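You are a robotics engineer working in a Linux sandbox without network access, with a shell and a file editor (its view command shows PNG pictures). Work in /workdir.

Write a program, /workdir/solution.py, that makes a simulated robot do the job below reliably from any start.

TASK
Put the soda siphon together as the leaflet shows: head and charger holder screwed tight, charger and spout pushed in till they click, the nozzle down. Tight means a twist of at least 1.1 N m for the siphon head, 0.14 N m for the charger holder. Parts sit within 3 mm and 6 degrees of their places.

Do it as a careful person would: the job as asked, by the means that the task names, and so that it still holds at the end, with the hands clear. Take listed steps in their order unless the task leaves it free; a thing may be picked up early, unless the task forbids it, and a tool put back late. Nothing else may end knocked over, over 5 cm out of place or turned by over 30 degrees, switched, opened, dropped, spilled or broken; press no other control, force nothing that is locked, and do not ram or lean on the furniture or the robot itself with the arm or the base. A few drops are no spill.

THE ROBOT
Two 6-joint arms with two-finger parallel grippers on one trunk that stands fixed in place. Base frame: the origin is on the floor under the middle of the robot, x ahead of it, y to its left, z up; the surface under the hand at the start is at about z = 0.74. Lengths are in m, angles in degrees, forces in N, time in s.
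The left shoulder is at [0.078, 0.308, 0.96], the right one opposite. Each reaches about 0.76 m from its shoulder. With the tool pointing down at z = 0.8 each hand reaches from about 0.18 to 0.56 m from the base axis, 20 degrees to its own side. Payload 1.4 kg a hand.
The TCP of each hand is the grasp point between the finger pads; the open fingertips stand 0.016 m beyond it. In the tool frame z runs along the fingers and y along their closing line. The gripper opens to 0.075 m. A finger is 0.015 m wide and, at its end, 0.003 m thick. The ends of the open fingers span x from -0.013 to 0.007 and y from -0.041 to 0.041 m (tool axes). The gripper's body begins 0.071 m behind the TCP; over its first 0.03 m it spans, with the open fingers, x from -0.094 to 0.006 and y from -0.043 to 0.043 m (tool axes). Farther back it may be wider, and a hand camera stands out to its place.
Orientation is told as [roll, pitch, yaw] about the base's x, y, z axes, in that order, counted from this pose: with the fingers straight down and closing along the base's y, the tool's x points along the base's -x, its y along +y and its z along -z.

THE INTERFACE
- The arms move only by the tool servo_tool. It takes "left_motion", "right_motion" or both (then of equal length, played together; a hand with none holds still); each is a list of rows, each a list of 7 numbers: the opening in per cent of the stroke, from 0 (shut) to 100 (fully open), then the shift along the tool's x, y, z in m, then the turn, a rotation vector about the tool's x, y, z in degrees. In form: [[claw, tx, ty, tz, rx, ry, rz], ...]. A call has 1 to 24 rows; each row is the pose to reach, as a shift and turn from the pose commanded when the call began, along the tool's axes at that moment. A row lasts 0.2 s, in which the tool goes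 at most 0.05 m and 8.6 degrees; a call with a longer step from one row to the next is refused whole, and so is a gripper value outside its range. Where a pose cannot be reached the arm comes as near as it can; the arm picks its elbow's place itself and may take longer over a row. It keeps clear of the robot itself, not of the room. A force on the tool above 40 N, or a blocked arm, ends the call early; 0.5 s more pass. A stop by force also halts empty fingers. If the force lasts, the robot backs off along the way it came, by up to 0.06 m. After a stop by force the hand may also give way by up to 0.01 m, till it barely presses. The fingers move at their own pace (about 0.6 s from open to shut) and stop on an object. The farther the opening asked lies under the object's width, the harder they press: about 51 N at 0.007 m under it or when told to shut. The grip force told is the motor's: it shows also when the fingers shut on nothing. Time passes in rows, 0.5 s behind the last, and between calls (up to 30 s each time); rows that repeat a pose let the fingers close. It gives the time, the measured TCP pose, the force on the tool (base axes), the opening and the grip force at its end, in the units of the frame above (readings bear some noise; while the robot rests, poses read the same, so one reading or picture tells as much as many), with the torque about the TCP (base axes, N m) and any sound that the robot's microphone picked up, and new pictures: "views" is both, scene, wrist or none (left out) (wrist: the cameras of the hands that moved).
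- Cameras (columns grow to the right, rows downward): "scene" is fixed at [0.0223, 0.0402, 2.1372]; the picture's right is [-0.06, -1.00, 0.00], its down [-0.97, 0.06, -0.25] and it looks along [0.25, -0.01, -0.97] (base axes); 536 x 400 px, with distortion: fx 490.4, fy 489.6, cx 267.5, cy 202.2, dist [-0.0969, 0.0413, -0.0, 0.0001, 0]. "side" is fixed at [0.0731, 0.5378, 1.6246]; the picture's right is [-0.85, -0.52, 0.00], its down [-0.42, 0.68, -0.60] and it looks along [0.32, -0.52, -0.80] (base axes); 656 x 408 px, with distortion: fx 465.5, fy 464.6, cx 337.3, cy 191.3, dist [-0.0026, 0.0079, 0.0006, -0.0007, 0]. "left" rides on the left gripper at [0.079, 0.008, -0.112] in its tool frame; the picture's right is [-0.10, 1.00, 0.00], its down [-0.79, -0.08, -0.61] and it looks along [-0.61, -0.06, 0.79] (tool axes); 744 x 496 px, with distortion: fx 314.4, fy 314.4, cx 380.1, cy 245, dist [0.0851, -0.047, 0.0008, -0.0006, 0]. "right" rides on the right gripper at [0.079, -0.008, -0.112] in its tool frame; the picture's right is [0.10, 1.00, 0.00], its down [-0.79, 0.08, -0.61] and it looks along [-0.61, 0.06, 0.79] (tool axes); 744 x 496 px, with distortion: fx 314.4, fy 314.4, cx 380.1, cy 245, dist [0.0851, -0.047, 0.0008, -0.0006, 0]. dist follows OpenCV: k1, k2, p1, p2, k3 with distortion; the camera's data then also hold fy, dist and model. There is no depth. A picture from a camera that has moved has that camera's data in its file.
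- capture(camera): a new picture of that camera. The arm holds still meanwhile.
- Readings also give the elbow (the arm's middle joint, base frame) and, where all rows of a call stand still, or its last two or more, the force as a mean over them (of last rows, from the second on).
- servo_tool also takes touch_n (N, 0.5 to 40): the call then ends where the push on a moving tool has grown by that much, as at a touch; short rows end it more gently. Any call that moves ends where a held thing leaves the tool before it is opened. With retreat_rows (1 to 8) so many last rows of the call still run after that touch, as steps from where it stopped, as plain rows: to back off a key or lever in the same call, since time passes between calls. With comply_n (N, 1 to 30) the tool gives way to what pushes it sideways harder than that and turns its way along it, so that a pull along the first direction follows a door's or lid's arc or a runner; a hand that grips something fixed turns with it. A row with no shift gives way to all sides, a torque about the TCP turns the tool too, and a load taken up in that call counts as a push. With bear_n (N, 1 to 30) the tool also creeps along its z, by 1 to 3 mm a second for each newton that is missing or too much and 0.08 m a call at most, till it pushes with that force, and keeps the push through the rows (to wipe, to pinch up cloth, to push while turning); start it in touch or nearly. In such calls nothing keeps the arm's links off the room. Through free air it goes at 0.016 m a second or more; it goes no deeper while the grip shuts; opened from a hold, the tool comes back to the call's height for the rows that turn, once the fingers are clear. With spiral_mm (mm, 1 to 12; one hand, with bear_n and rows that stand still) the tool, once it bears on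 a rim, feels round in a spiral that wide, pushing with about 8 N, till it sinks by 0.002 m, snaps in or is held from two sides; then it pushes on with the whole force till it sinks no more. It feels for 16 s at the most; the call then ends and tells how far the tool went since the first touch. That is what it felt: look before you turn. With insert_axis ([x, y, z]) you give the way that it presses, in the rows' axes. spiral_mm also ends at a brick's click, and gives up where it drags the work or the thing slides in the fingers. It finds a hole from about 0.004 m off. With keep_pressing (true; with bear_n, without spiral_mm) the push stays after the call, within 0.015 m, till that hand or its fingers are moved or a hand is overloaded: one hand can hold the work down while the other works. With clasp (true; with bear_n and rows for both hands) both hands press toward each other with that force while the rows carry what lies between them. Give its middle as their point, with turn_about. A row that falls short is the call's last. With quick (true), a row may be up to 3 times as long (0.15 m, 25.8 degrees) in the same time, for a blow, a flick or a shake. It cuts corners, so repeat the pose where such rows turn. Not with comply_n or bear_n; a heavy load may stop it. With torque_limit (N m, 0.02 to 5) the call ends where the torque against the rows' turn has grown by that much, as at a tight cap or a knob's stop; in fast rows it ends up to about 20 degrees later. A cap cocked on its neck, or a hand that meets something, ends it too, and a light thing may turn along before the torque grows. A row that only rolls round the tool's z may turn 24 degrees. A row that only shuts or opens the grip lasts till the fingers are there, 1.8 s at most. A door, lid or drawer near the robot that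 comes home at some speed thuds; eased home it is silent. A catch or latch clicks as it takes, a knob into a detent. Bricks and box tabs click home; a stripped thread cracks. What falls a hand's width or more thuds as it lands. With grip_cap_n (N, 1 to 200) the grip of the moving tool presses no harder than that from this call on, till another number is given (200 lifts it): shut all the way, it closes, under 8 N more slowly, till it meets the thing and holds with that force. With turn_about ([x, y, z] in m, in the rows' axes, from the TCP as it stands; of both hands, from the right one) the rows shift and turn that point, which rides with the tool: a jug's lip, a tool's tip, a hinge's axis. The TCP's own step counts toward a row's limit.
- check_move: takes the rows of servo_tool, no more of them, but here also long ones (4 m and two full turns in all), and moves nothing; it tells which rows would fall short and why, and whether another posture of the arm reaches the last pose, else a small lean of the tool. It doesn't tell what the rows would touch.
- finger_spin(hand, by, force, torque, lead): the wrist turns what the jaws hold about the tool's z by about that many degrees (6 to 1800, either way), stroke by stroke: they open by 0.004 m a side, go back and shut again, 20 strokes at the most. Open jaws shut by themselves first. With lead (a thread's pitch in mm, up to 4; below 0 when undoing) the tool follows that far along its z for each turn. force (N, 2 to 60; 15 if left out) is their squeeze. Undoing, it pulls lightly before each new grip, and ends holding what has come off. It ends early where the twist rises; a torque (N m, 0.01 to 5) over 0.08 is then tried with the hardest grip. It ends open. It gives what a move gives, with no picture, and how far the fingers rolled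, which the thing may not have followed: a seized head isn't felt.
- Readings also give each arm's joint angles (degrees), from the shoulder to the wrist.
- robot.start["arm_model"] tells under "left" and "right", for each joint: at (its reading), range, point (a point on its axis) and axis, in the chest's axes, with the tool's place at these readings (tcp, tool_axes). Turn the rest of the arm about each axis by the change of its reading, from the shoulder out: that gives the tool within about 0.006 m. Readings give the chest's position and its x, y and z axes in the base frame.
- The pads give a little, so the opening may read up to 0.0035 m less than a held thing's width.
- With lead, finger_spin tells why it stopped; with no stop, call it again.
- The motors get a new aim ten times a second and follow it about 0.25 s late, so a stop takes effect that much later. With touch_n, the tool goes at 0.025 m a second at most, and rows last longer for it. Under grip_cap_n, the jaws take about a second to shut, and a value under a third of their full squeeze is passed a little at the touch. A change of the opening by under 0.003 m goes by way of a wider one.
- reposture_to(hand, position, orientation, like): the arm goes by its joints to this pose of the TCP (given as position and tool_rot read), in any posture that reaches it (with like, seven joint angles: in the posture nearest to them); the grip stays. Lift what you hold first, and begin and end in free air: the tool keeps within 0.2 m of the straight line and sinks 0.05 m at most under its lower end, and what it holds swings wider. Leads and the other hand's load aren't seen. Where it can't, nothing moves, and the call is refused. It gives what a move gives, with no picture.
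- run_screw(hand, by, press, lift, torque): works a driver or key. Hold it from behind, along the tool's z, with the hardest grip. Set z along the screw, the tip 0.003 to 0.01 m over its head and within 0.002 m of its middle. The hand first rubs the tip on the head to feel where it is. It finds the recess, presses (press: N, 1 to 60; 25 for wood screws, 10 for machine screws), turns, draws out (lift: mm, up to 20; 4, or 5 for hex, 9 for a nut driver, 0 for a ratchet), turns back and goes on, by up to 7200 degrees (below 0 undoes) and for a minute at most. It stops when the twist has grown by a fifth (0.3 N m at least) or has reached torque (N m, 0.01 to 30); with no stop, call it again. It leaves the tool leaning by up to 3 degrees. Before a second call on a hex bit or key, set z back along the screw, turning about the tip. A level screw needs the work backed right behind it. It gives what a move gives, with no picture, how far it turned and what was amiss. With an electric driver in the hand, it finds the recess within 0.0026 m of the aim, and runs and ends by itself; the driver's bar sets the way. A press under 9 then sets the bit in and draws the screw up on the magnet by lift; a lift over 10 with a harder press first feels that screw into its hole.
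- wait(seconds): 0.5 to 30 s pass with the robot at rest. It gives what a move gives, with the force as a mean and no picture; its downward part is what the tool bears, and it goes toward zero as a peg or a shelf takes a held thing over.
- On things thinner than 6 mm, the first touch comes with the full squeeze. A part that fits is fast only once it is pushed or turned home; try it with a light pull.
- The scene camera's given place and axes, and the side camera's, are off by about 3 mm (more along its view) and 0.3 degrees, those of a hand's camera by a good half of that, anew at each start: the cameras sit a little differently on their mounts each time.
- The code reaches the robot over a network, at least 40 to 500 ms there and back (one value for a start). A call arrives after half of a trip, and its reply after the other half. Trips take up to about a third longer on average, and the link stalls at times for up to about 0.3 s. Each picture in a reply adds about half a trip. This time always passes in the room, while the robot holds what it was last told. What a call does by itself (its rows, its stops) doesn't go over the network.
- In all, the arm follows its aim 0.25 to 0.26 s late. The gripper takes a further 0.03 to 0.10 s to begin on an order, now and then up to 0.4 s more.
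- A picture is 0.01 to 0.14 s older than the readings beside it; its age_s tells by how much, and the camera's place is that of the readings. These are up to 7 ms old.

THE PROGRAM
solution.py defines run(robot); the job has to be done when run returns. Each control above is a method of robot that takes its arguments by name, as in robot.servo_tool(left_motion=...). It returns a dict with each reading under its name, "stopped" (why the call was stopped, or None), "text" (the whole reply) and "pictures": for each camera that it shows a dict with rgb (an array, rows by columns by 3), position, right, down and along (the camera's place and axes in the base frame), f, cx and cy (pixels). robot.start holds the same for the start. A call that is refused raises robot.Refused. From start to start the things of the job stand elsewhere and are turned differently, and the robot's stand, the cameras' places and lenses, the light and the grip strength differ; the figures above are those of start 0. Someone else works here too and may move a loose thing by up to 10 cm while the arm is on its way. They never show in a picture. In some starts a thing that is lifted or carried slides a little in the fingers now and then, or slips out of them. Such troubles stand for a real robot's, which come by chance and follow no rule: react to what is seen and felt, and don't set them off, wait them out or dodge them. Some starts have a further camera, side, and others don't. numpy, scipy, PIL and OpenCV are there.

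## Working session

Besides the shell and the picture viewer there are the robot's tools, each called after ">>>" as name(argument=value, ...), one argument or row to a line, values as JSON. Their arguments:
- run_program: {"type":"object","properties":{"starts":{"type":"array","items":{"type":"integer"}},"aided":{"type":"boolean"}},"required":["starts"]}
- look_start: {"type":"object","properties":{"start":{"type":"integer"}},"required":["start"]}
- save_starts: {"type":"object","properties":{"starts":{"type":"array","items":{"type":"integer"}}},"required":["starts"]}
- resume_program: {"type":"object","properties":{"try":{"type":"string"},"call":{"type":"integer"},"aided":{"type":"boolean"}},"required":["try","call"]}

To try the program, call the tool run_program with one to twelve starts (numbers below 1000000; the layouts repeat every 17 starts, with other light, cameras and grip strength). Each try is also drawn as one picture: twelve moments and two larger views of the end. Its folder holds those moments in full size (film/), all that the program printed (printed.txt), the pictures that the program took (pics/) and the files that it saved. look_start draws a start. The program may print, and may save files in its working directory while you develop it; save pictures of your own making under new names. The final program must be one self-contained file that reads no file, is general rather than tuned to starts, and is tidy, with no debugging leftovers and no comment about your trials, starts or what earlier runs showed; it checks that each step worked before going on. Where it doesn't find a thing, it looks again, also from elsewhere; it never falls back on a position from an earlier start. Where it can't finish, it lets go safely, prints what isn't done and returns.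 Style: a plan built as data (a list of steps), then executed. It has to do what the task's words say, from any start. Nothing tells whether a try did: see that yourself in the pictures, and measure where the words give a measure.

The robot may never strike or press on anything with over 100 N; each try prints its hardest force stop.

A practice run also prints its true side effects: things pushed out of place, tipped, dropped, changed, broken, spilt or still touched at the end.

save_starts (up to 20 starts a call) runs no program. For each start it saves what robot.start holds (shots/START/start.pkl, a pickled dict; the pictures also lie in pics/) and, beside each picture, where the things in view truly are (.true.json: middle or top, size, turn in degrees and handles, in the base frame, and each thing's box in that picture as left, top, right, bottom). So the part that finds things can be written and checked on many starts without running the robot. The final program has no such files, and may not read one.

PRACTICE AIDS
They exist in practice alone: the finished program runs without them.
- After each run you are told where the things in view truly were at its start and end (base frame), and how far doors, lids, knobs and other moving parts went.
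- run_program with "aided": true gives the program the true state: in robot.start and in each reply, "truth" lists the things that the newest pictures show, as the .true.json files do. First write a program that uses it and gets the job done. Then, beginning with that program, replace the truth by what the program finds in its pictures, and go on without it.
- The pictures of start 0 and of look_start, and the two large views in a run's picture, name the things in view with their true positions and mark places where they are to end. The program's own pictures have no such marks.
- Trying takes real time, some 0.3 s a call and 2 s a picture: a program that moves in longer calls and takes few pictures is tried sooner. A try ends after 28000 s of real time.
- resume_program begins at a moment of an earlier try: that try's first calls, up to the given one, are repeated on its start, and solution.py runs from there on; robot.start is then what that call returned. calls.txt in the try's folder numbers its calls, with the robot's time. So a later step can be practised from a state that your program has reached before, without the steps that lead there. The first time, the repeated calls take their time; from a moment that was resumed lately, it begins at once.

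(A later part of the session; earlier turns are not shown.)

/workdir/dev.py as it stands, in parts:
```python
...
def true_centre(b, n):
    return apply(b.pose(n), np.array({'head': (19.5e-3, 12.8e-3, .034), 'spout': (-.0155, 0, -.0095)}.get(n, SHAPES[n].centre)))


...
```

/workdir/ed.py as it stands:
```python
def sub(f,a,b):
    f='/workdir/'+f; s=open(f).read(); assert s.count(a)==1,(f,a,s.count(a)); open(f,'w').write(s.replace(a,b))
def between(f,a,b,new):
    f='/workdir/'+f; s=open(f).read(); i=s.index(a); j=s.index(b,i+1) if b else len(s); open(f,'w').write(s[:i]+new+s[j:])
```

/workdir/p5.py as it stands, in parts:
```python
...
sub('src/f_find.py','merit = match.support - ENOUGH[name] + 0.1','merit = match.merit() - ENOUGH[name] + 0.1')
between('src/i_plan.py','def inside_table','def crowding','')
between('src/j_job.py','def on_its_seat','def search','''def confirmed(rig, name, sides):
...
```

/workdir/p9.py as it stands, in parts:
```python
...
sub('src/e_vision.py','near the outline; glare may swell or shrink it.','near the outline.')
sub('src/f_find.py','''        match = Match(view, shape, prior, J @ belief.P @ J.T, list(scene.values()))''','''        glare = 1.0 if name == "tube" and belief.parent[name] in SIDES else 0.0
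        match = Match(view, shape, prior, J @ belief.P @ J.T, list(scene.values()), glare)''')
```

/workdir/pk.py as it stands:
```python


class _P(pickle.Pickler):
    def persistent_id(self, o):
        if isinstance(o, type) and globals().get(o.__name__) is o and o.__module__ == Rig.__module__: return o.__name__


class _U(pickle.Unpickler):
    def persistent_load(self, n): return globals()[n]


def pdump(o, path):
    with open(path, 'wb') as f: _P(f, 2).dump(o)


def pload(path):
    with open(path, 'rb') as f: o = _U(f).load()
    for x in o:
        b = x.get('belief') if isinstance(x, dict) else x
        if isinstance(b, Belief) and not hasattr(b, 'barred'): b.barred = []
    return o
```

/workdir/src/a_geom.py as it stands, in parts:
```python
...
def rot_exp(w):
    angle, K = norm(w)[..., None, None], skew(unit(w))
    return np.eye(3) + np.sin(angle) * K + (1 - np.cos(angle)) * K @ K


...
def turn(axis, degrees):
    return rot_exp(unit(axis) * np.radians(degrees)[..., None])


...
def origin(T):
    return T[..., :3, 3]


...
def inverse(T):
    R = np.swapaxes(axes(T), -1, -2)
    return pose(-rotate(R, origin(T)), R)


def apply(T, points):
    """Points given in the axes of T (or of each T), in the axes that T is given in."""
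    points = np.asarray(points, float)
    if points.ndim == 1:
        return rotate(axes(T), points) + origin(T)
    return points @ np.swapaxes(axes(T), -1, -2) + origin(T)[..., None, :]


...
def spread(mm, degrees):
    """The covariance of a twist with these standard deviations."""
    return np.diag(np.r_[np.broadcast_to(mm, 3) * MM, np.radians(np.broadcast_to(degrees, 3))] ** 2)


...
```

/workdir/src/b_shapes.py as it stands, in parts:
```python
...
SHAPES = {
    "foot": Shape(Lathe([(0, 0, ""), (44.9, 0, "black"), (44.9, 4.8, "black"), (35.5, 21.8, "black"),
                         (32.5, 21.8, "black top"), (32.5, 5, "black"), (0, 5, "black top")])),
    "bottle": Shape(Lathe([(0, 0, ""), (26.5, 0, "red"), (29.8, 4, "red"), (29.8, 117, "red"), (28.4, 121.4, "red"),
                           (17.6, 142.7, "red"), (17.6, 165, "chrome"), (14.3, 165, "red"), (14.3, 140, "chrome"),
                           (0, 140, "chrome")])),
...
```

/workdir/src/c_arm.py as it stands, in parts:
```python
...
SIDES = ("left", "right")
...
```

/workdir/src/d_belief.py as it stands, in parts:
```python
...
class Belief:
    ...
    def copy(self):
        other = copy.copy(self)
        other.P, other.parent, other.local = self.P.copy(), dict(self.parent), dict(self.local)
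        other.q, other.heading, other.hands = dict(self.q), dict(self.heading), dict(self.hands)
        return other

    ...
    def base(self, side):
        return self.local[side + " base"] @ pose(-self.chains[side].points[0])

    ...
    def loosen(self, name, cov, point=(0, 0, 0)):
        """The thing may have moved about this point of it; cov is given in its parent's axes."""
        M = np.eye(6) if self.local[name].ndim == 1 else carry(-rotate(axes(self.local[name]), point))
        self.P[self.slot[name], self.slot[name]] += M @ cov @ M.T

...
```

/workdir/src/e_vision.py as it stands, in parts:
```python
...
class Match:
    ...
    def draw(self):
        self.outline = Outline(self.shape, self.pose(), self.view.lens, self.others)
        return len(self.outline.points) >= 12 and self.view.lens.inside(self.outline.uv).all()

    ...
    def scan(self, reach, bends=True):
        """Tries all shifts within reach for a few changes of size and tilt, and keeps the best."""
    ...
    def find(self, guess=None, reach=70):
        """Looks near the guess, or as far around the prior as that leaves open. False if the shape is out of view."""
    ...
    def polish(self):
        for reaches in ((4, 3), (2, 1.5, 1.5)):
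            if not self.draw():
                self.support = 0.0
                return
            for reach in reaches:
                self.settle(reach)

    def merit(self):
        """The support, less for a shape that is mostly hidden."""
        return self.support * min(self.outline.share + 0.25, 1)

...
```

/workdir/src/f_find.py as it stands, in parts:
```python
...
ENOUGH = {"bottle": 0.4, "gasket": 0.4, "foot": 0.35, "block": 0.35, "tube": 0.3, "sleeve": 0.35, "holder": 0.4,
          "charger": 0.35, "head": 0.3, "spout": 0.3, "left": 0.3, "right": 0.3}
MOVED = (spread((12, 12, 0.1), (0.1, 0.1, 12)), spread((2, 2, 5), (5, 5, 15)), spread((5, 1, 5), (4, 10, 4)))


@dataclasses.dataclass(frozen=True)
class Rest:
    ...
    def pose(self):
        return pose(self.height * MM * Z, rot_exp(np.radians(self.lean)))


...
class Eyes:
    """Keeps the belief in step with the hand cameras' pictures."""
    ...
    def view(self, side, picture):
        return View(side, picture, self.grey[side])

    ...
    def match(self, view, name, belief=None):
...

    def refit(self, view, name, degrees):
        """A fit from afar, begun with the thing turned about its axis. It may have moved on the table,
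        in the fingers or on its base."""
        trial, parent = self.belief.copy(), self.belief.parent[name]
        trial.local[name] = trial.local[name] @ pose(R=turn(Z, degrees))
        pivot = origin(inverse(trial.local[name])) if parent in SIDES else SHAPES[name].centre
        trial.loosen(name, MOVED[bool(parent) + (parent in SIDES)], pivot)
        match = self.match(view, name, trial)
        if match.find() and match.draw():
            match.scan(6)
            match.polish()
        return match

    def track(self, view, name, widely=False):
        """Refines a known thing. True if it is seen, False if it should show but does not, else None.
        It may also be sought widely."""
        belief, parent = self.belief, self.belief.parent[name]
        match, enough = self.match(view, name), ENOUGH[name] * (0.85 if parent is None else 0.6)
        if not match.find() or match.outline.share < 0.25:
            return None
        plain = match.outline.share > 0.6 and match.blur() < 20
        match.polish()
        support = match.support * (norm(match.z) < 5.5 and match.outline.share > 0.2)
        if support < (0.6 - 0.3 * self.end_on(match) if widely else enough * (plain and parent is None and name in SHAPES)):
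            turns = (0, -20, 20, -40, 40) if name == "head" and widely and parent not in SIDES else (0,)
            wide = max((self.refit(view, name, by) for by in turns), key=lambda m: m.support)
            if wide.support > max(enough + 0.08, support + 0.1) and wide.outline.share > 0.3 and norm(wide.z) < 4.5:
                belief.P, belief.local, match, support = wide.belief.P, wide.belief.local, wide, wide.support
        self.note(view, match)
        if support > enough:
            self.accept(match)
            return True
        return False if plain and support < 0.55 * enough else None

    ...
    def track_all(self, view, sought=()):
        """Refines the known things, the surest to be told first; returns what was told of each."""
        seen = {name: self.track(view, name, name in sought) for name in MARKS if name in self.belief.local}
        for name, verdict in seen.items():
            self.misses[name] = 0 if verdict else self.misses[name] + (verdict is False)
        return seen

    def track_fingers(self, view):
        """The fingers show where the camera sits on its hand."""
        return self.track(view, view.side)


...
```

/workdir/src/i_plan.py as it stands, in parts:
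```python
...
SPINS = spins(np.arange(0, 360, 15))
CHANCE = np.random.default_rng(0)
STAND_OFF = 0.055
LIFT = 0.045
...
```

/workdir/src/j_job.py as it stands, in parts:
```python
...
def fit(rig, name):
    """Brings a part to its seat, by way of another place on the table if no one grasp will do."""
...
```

```bash
cd /workdir; cat > t59.py <<'E'
# free-orientation search for a fallen head: t59.py RUN:N ...
from lib import *
import sys
rng=np.random.default_rng(0)
def tumble(e,view,name,N):
    best,T=None,e.belief.pose(name); c=pose(SHAPES[name].centre)
    for deg in np.linspace(22,6,N):
        trial=e.belief.copy()
        trial.local[name]=T@c@pose(R=rot_exp(np.radians(deg)*rng.normal(size=3)))@inverse(c)
        trial.loosen(name,spread((6,6,3),7),SHAPES[name].centre)
        m=e.match(view,name,trial)
        if m.find():
            m.polish()
            if best is None or m.merit()>best.merit(): best,T=m,trial.pose(view.camera)@m.pose()
    return best,T
tiles=[]
for a in sys.argv[2:]:
    d,n=a.split(':'); b0,w,grey,side,pic,jpg=pload(f'runs/{d}/v{int(n):03d}.pkl'); pic['rgb']=cv2.imdecode(jpg,1)
    b=b0.copy(); e=Eyes(b,w,grey); v=e.view(side,pic); sup={}; e.note=lambda view,m:sup.__setitem__(m.name,m.support)
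    e.track_fingers(v); e.track_all(v,['head']); line=f"{a} before {sup.get('head',0):.2f}"
    for k in range(2):
        t=time.time(); m,T=tumble(e,v,'head',int(sys.argv[1]))
        line+=f" | {m.support:.2f} up {T[2,:3]} c {true_centre(T)}" if 0 else f" | {m.support:.2f} up {np.round(T[2,:3],2)} c {np.round(apply(T,np.array([.0195,.0128,.034]))*1000)} {time.time()-t:.0f}s"
    print(line,flush=True)
    im=cv2.resize(pic['rgb'][...,::-1],None,fx=2,fy=2).copy(); m.draw()
    for u in m.outline.uv: cv2.circle(im,tuple(np.round(2*u+.5).astype(int).tolist()),1,(0,255,0),-1)
    cx,cy=(2*m.outline.uv.mean(0)).astype(int); x=np.clip(cx-180,0,1128); y=np.clip(cy-170,0,652); tiles.append(im[y:y+340,x:x+360])
tiles+=[0*tiles[0]]*(-len(tiles)%4); cv2.imwrite('v.png',np.vstack([np.hstack(tiles[i:i+4]) for i in range(0,len(tiles),4)]))
E
python3 t59.py 40 037_start80:{210,230,232,247,249,359,361,397}
```

```text
037_start80:210 before 0.25 | 0.42 up [-0.38  0.93  0.02] c [456. -53. 778.] 12s | 0.42 up [-0.38  0.92  0.02] c [456. -53. 778.] 11s
037_start80:230 before 0.18 | 0.44 up [-0.38  0.92  0.04] c [456. -53. 778.] 4s | 0.45 up [-0.39  0.92  0.05] c [456. -53. 778.] 4s
037_start80:232 before 0.18 | 0.41 up [-0.38  0.92  0.05] c [454. -50. 778.] 4s | 0.40 up [-0.38  0.92  0.05] c [454. -50. 778.] 4s
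037_start80:247 before 0.13 | 0.27 up [-0.34 -0.81 -0.47] c [465. -44. 755.] 7s | 0.21 up [-0.3  -0.88 -0.38] c [462. -45. 760.] 8s
037_start80:249 before 0.10 | 0.24 up [-0.69  0.43 -0.58] c [464. -61. 767.] 6s | 0.15 up [-0.28 -0.94  0.21] c [462. -70. 756.] 7s
037_start80:359 before 0.16 | 0.47 up [-0.3  -0.21 -0.93] c [463. -57. 771.] 8s | 0.47 up [-0.3  -0.21 -0.93] c [463. -57. 771.] 8s
037_start80:361 before 0.10 | 0.51 up [ 0.27 -0.01 -0.96] c [505. -60. 780.] 13s | 0.17 up [-0.44 -0.8   0.4 ] c [493. -51. 758.] 12s
037_start80:397 before 0.13 | 0.26 up [-0.72 -0.24 -0.65] c [472. -47. 770.] 4s | 0.55 up [-0.23 -0.15 -0.96] c [462. -54. 770.] 4s
```

View /workdir/v.png

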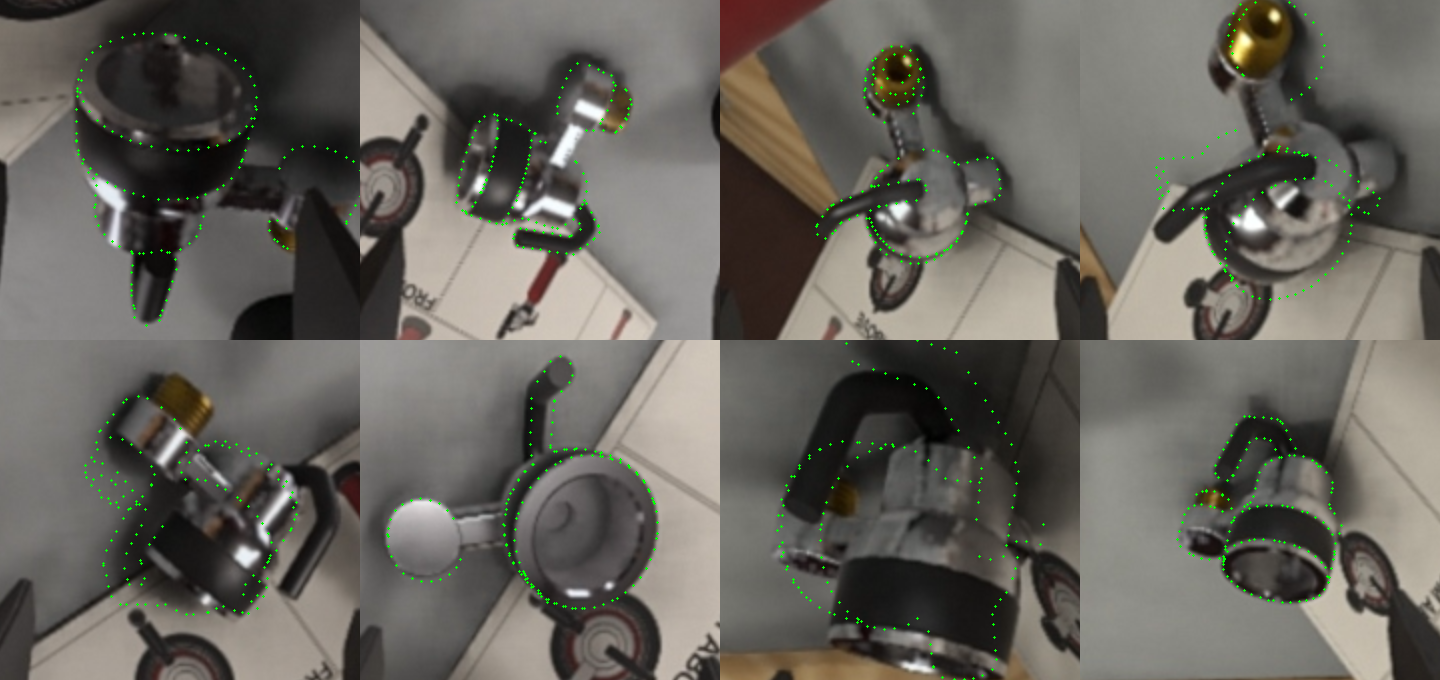

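```bash
cd /workdir; cat > e.py <<'E'
from ed import *
between('src/f_find.py','    def refit(self, view, name, degrees):','    def track(self','''    def refit(self, view, name, local, cov):
        """A fit from afar, begun with the thing in this pose on its parent."""
        trial = self.belief.copy()
        trial.local[name] = local
        trial.loosen(name, cov, origin(inverse(local)) if trial.parent[name] in SIDES else SHAPES[name].centre)
        match = self.match(view, name, trial)
        if match.find() and match.draw():
            match.scan(6)
            match.polish()
        return match

    def refits(self, view, name, widely):
        """Fits for a thing that may have moved on the table, in the fingers or on its base. A fallen one may lean
        on another in any way: it is turned about at random, always from the best fit so far."""
        local, parent, middle = self.belief.local[name], self.belief.parent[name], pose(SHAPES[name].centre)
        turns = (0, -20, 20, -40, 40) if name == "head" and widely and parent not in SIDES else (0,)
        fits = [self.refit(view, name, local @ pose(R=turn(Z, by)), MOVED[bool(parent) + (parent in SIDES)]) for by in turns]
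        if widely and parent is None and local[2, 2] < 0.9 and max(fit.support for fit in fits) < ENOUGH[name] + 0.04:
            for degrees in np.linspace(24, 6, 45):
                start = local @ middle @ pose(R=rot_exp(np.radians(degrees) * CHANCE.normal(size=3))) @ inverse(middle)
                fits.append(self.refit(view, name, start, TUMBLED))
                if fits[-1].support == max(fit.support for fit in fits):
                    local = self.belief.pose(view.camera) @ fits[-1].pose()
        return fits

''')
sub('src/f_find.py','''            turns = (0, -20, 20, -40, 40) if name == "head" and widely and parent not in SIDES else (0,)
            wide = max((self.refit(view, name, by) for by in turns), key=lambda m: m.support)
''','''            wide = max(self.refits(view, name, widely), key=lambda fit: fit.support)
''')
sub('src/f_find.py','''spread((5, 1, 5), (4, 10, 4)))
''','''spread((5, 1, 5), (4, 10, 4)))
TUMBLED = spread((6, 6, 3), 7)
CHANCE = np.random.default_rng(0)
''')
sub('src/i_plan.py','CHANCE = np.random.default_rng(0)\n','')
E
PYTHONPATH=. python3 e.py; cat > t60.py <<'E'
from lib import *
import sys
name=sys.argv[1]
for a in sys.argv[2:]:
    d,n=a.split(':'); b0,w,grey,side,pic,jpg=pload(f'runs/{d}/v{int(n):03d}.pkl'); pic['rgb']=cv2.imdecode(jpg,1); line=a
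    for k in range(2):
        b=b0.copy(); e=Eyes(b,w,grey); v=e.view(side,pic); sup={}; e.note=lambda view,m:sup.__setitem__(m.name,m.support)
        t=time.time(); e.track_fingers(v); r=e.track_all(v,[name]); T=b.pose(name)
        line+=f" | {r[name]} {sup.get(name,0):.2f} up {np.round(T[2,:3],2)} c {np.round(apply(T,SHAPES[name].centre)*1000)} {time.time()-t:.0f}s"
    print(line,flush=True)
E
python3 t60.py head 037_start80:{210,230,232,247,249,359,361,397} > o1.txt & python3 t60.py charger 036_start72:{539,566} > o2.txt; wait; cat o1.txt o2.txt;  for s in 81:416 81:445 90:436; do f=runs/037_start${s%:*}/log.txt; n=$(grep -n "after call ${s#*:}:" $f | cut -d: -f1); echo "-- $s"; sed -n "1,${n}p" $f | grep TAKE | tail -1; sed -n "$((n-17)),$((n-1))p" $f | grep -v "go miss" | sed 's/ T\[[^]]*\]//g; s/  */ /g; s/charger//g' | cut -c1-150; done
```

```text
037_start80:210 | True 0.42 up [-0.38  0.92  0.02] c [457. -53. 775.] 15s | True 0.43 up [-0.38  0.93  0.02] c [457. -53. 775.] 15s
037_start80:230 | True 0.43 up [-0.38  0.92  0.04] c [457. -53. 775.] 6s | True 0.43 up [-0.39  0.92  0.04] c [457. -52. 775.] 6s
037_start80:232 | True 0.41 up [-0.38  0.92  0.05] c [455. -49. 775.] 6s | True 0.41 up [-0.38  0.93  0.04] c [455. -50. 775.] 6s
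037_start80:247 | False 0.13 up [-0.53 -0.82 -0.2 ] c [466. -58. 762.] 10s | False 0.13 up [-0.53 -0.82 -0.2 ] c [466. -58. 762.] 10s
037_start80:249 | False 0.10 up [-0.53 -0.82 -0.2 ] c [466. -58. 762.] 10s | False 0.10 up [-0.53 -0.82 -0.2 ] c [466. -58. 762.] 10s
037_start80:359 | True 0.46 up [-0.24 -0.21 -0.95] c [465. -60. 770.] 14s | True 0.40 up [ 0.3  -0.19 -0.93] c [499. -69. 783.] 10s
037_start80:361 | True 0.55 up [-0.23 -0.14 -0.96] c [464. -57. 768.] 19s | True 0.52 up [ 0.26 -0.04 -0.96] c [504. -60. 779.] 18s
037_start80:397 | True 0.55 up [-0.23 -0.15 -0.96] c [464. -57. 770.] 7s | True 0.56 up [-0.23 -0.15 -0.96] c [464. -57. 770.] 7s
036_start72:539 | None 0.24 up [-1. -0.  0.] c [400. -77. 749.] 3s | None 0.24 up [-1. -0.  0.] c [400. -77. 749.] 3s
036_start72:566 | None 0.22 up [-1. -0.  0.] c [400. -77. 749.] 3s | None 0.22 up [-1. -0.  0.] c [400. -77. 749.] 3s
-- 81:416
   TAKE charger right cost 4.0 grip (0, 0, 42) tilt 20 up 0.3
  in hand [-18.1 -0.7 39.9] ax [ 22.6 0.7 -52.7] to seat [ 0.4 1.8 13.6] 1.4deg sd [0.4 0.4 0.4] ERR [ 0.1 -1.1 0.5] tilt 1/5
 #408 860s servo r n3 p[ 341.7 -87.7 1003.2] F[ 1.6 -0.4 -2.1] w16.8/52 
 #409 861s servo r n3 p[ 340.4 -88. 1003.6] F[-1.1 -0.7 -3.5] w16.8/52 
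 #410 862s servo r n3 p[ 341.3 -87.5 1003.9] F[ 0.3 -0.8 -2.6] w16.8/51 
 trim True in 3 miss [ 0.1 -0.1 1.5] 1.1deg
 #411 864s servo r n6 p[341.8 -85.4 996.3] F[ 3.9 -1.4 7. ] w16.8/52 
 PUSH  calls 1 miss [0.9 1.9 5.8] to seat [-0.3 2.1 7.8]
 #412 LOOK l =True,bottle=None left+0.33/0 bloc+0.75/1 char+0.44/1 head+0.33/1 spou+0.32/0
  in hand [-18.2 -1. 39.5] ax [ 22.8 0.9 -52.6] to seat [-0.4 1.4 8.2] 0.6deg sd [0.5 0.6 0.4] ERR [ 0.2 -0.5 -0.9] tilt 0/4
 #413 LOOK r =True,bottle=None righ+0.45/1 bloc+0.77/0 hold+0.57/0 char+0.51/2 head+0.42/1 spou+0.71/1
  in hand [-29.5 0.2 32. ] ax [ 35. -0.4 -45.4] to seat [ 9.9 -7.8 10.6] 13.7deg sd [2.3 0.7 1.4] ERR [ 1.3 -6.1 0.6] tilt 14/4
 #414 869s servo r n12 p[ 337. -83.7 1013.8] F[-0.8 1.1 1.8] w16.8/52 
 #415 LOOK l =True,bottle=None left+0.37/1 bloc+0.74/1 char+0.52/2 head+0.39/1 spou+0.30/0
  in hand [-15.8 -0.5 39.6] ax [ 24. -0.1 -52. ] to seat [-14.6 7.6 28.2] 12.5deg sd [0.8 1.1 0.7] ERR [-0.2 2.2 0.3] tilt 12/17
 #416 LOOK r =True,bottle=None righ+0.42/1 hold+0.60/1 char+0.36/2 head+0.43/0 spou+0.85/1
  in hand [-15.5 -0. 39.6] ax [ 20.7 -0.2 -53.4] to seat [-15. 8.1 28.3] 16.1deg sd [0.5 0.6 0.4] ERR [ 0.1 -0.2 -0.1] tilt 16/17
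-- 81:445
   TAKE charger right cost 4.0 grip (0, 0, 42) tilt 20 up 0.3
 #436 906s servo r n24 p[342. -87.5 996.9] F[5.2 0.6 4.1] w16.8/52 
 #437 908s servo r n3 p[342.5 -86.8 996.4] F[-4.6 -3.9 -0.7] w16.8/52 
 #438 913s servo r n24 p[341.3 -86.6 996.4] F[5.9 1.3 3.5] w16.8/52 
 #439 914s servo r n3 p[342.1 -86. 996.5] F[-4.7 -2.8 -0.7] w16.8/52 
 #440 916s servo r n4 p[342.2 -85.6 996.2] F[-4.9 -1.8 0.7] w16.8/52 
 PUSH  calls 6 miss [0.3 4. 7.2] to seat [-1.9 3.5 9.3]
 #441 LOOK l =True,bottle=None left+0.40/1 bloc+0.74/1 char+0.45/1 head+0.34/1 spou+0.29/0
  in hand [-16.9 -0.4 39.7] ax [ 20.2 -0. -53.6] to seat [ 6.1 -1.1 9. ] 6.8deg sd [0.8 0.9 0.7] ERR [-0.3 -0.9 -0.4] tilt 7/7
 #442 LOOK r =True,bottle=None righ+0.46/1 bloc+0.77/0 hold+0.60/0 char+0.43/2 head+0.45/1 spou+0.68/2
  in hand [-15.6 -0.1 39.8] ax [ 20.6 0.1 -53.5] to seat [ 5.4 -0.6 9.6] 7.2deg sd [0.6 0.6 0.5] ERR [-0.5 0.2 0.2] tilt 7/7
 #443 920s servo r n8 p[ 341.4 -86.3 1013. ] F[-6.5 -0.5 -3.7] w16.8/51 
 #444 LOOK l =True,bottle=None left+0.35/0 bloc+0.77/0 char+0.55/2 head+0.35/1 spou+0.32/1
  in hand [-15.7 -0.2 40.1] ax [ 20.5 0.2 -53.5] to seat [-0.8 -0.8 25.2] 0.4deg sd [0.5 0.6 0.4] ERR [ 0. -0.4 0.1] tilt 1/1
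 #445 LOOK r =True,bottle=None righ+0.48/1 bloc+0.78/1 hold+0.54/1 char+0.52/1 head+0.48/1 spou+0.71/1
  in hand [-6.8 -2.8 42.1] ax [ 12.2 2.5 -55.9] to seat [-9.6 3.2 26.6] 8.9deg sd [0.5 0.5 1.6] ERR [-2.5 3.4 1.1] tilt 9/1
-- 90:436
   TAKE charger right cost 3.7 grip (0, 0, 42) tilt 20 up 0.3
 #428 LOOK r =True,bottle=None righ+0.47/1 bloc+0.77/0 hold+0.89/0 char+0.41/0 head+0.44/1 spou+0.74/1
  in hand [-14.7 0.1 40.7] ax [ 19.3 -0.1 -53.9] to seat [ 0.1 -1.1 12.2] 1.1deg sd [0.4 0.5 0.4] ERR [0.2 0.7 1. ] tilt 1/1
 #429 960s servo r n3 p[ 413.5 -77.2 1000.5] F[7.7 1.4 1.8] w16.2/60 
 #430 961s servo r n3 p[ 412.3 -77.8 1000.8] F[7.3 1.7 1.7] w16.2/59 
 trim True in 2 miss [-0.5 -0.3 -1.3] 1.2deg
 #431 963s servo r n5 p[411.4 -77.5 994.9] F[6.8 0.5 3.9] w16.2/59 
 PUSH  calls 1 miss [-0.8 0.1 4.8] to seat [-0.8 -0.2 6.9]
 #432 LOOK l =True,bottle=None left+0.56/1 hold+0.72/1 char+0.46/1 head+0.38/1 spou+0.64/1
  in hand [-14.8 -0.1 40.7] ax [ 19.5 0.1 -53.9] to seat [-0.7 -0.5 6.9] 0.5deg sd [0.5 0.9 0.5] ERR [0.5 0.3 0.7] tilt 1/1
 #433 LOOK r =True,bottle=None righ+0.43/1 bloc+0.78/1 char+0.58/1 head+0.49/1 spou+0.70/0
  in hand [-9.9 0.1 41.8] ax [ 14.8 -0.3 -55.3] to seat [-3.2 4.2 7.6] 5.2deg sd [0.5 0.5 1.4] ERR [0.2 2.9 1.3] tilt 5/1
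 #434 968s servo r n10 p[ 412. -78.5 1016.1] F[-7.4 -3.4 -4.1] w16.2/59 
 #435 LOOK l =True,bottle=None left+0.54/1 bloc+0.68/1 hold+0.75/0 char+0.53/1 head+0.41/0 spou+0.62/0
  in hand [-17.1 0.5 40.6] ax [ 20.4 -1.1 -53.5] to seat [ 3.9 -5.9 27.7] 5.7deg sd [0.7 1.2 0.5] ERR [ 0.3 -0.2 0.3] tilt 5/4
 #436 LOOK r =True,bottle=None righ+0.43/1 bloc+0.72/1 hold+0.89/1 char+0.46/1 head+0.50/1 spou+0.61/1
  in hand [-15.6 0.5 40.7] ax [ 20. -0.7 -53.7] to seat [ 3.8 -5.1 28. ] 5.4deg sd [0.5 0.7 0.4] ERR [0.7 0.5 0.6] tilt 5/4
```

```bash
cd /workdir; ls; wc -l src/*.py; cat mk.sh; cat show.sh
```

```text
an1.py
an10.py
an11.py
an12.py
an13.py
an2.py
an20.py
an21.py
an22.py
an3.py
an4.py
an5.py
an6.py
an7.py
an8.py
an9.py
ba.py
bak
boxfit.py
db3.pkl
db4.pkl
dev.py
drop.py
dv.py
e.py
e1.py
e2.py
e3.py
e4.py
e5.py
ed.py
explib.py
g.txt
kin.py
lib.py
main_a.py
main_b.py
mk.sh
o1.txt
o2.txt
p1.py
p2.py
p3.py
p4.py
p5.py
p6.py
p7.py
p8.py
p9.py
pics
pk.py
poses.pkl
runs
shots
show.sh
slides.py
solution.py
src
start0
t1.py
t10.py
t11.py
t12.py
t13.py
t14.py
t15.py
t16.py
t17.py
t18.py
t19.py
t2.py
t20.py
t21.py
t22.py
t23.py
t24.py
t25.py
t26.py
t27.py
t28.py
t29.py
t3.py
t30.py
t31.py
t32.py
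t33.py
t34.py
t35.py
t36.py
t37.py
t4.py
t40.py
t41.py
t42.py
t43.py
t44.py
t45.py
t46.py
t47.py
t48.py
t49.py
t5.py
t50.py
t51.py
t52.py
t53.py
t54.py
t55.py
t56.py
t57.py
t58.py
t59.py
t6.py
t60.py
t7.py
t8.py
t9.py
truth.py
v
v.png
vblack.png
vgold.png
vt.py
x1.py
x2.py
x3.py
x4.py
x5.py
x6.py
x7.py
x8.py
x9.py
   331 src/a_geom.py
    64 src/b_shapes.py
    84 src/c_arm.py
   190 src/d_belief.py
   282 src/e_vision.py
   323 src/f_find.py
   143 src/g_space.py
   234 src/h_motion.py
   398 src/i_plan.py
   549 src/j_job.py
    46 src/k_main.py
  2644 total
#!/bin/bash
# mk.sh [resume state] [extra file]: development build
cd /workdir
{ echo 'import os; os.environ["OMP_NUM_THREADS"]="1"; os.environ["OPENBLAS_NUM_THREADS"]="1"'; cat src/[a-y]_*.py dev.py pk.py; echo "RESUME = '${1:+/workdir/runs/$1}'"; [ -n "$2" ] && cat $2; } > solution.py
python3 -c "import ast;ast.parse(open('solution.py').read())"
#!/bin/bash
# show.sh RUN from-pattern [lines]
grep -v "go miss" /workdir/runs/$1/log.txt | awk "/$2/,0" | grep -v '^  File\|^    ~\|^    [a-z_]*(' | grep -v "^ #.*servo.*n[1-4] p.*/[0-9]*  *$" | sed 's/ T\[[^]]*\]//; s/  */ /g' | cut -c1-${4:-175} | head -${3:-70}
```

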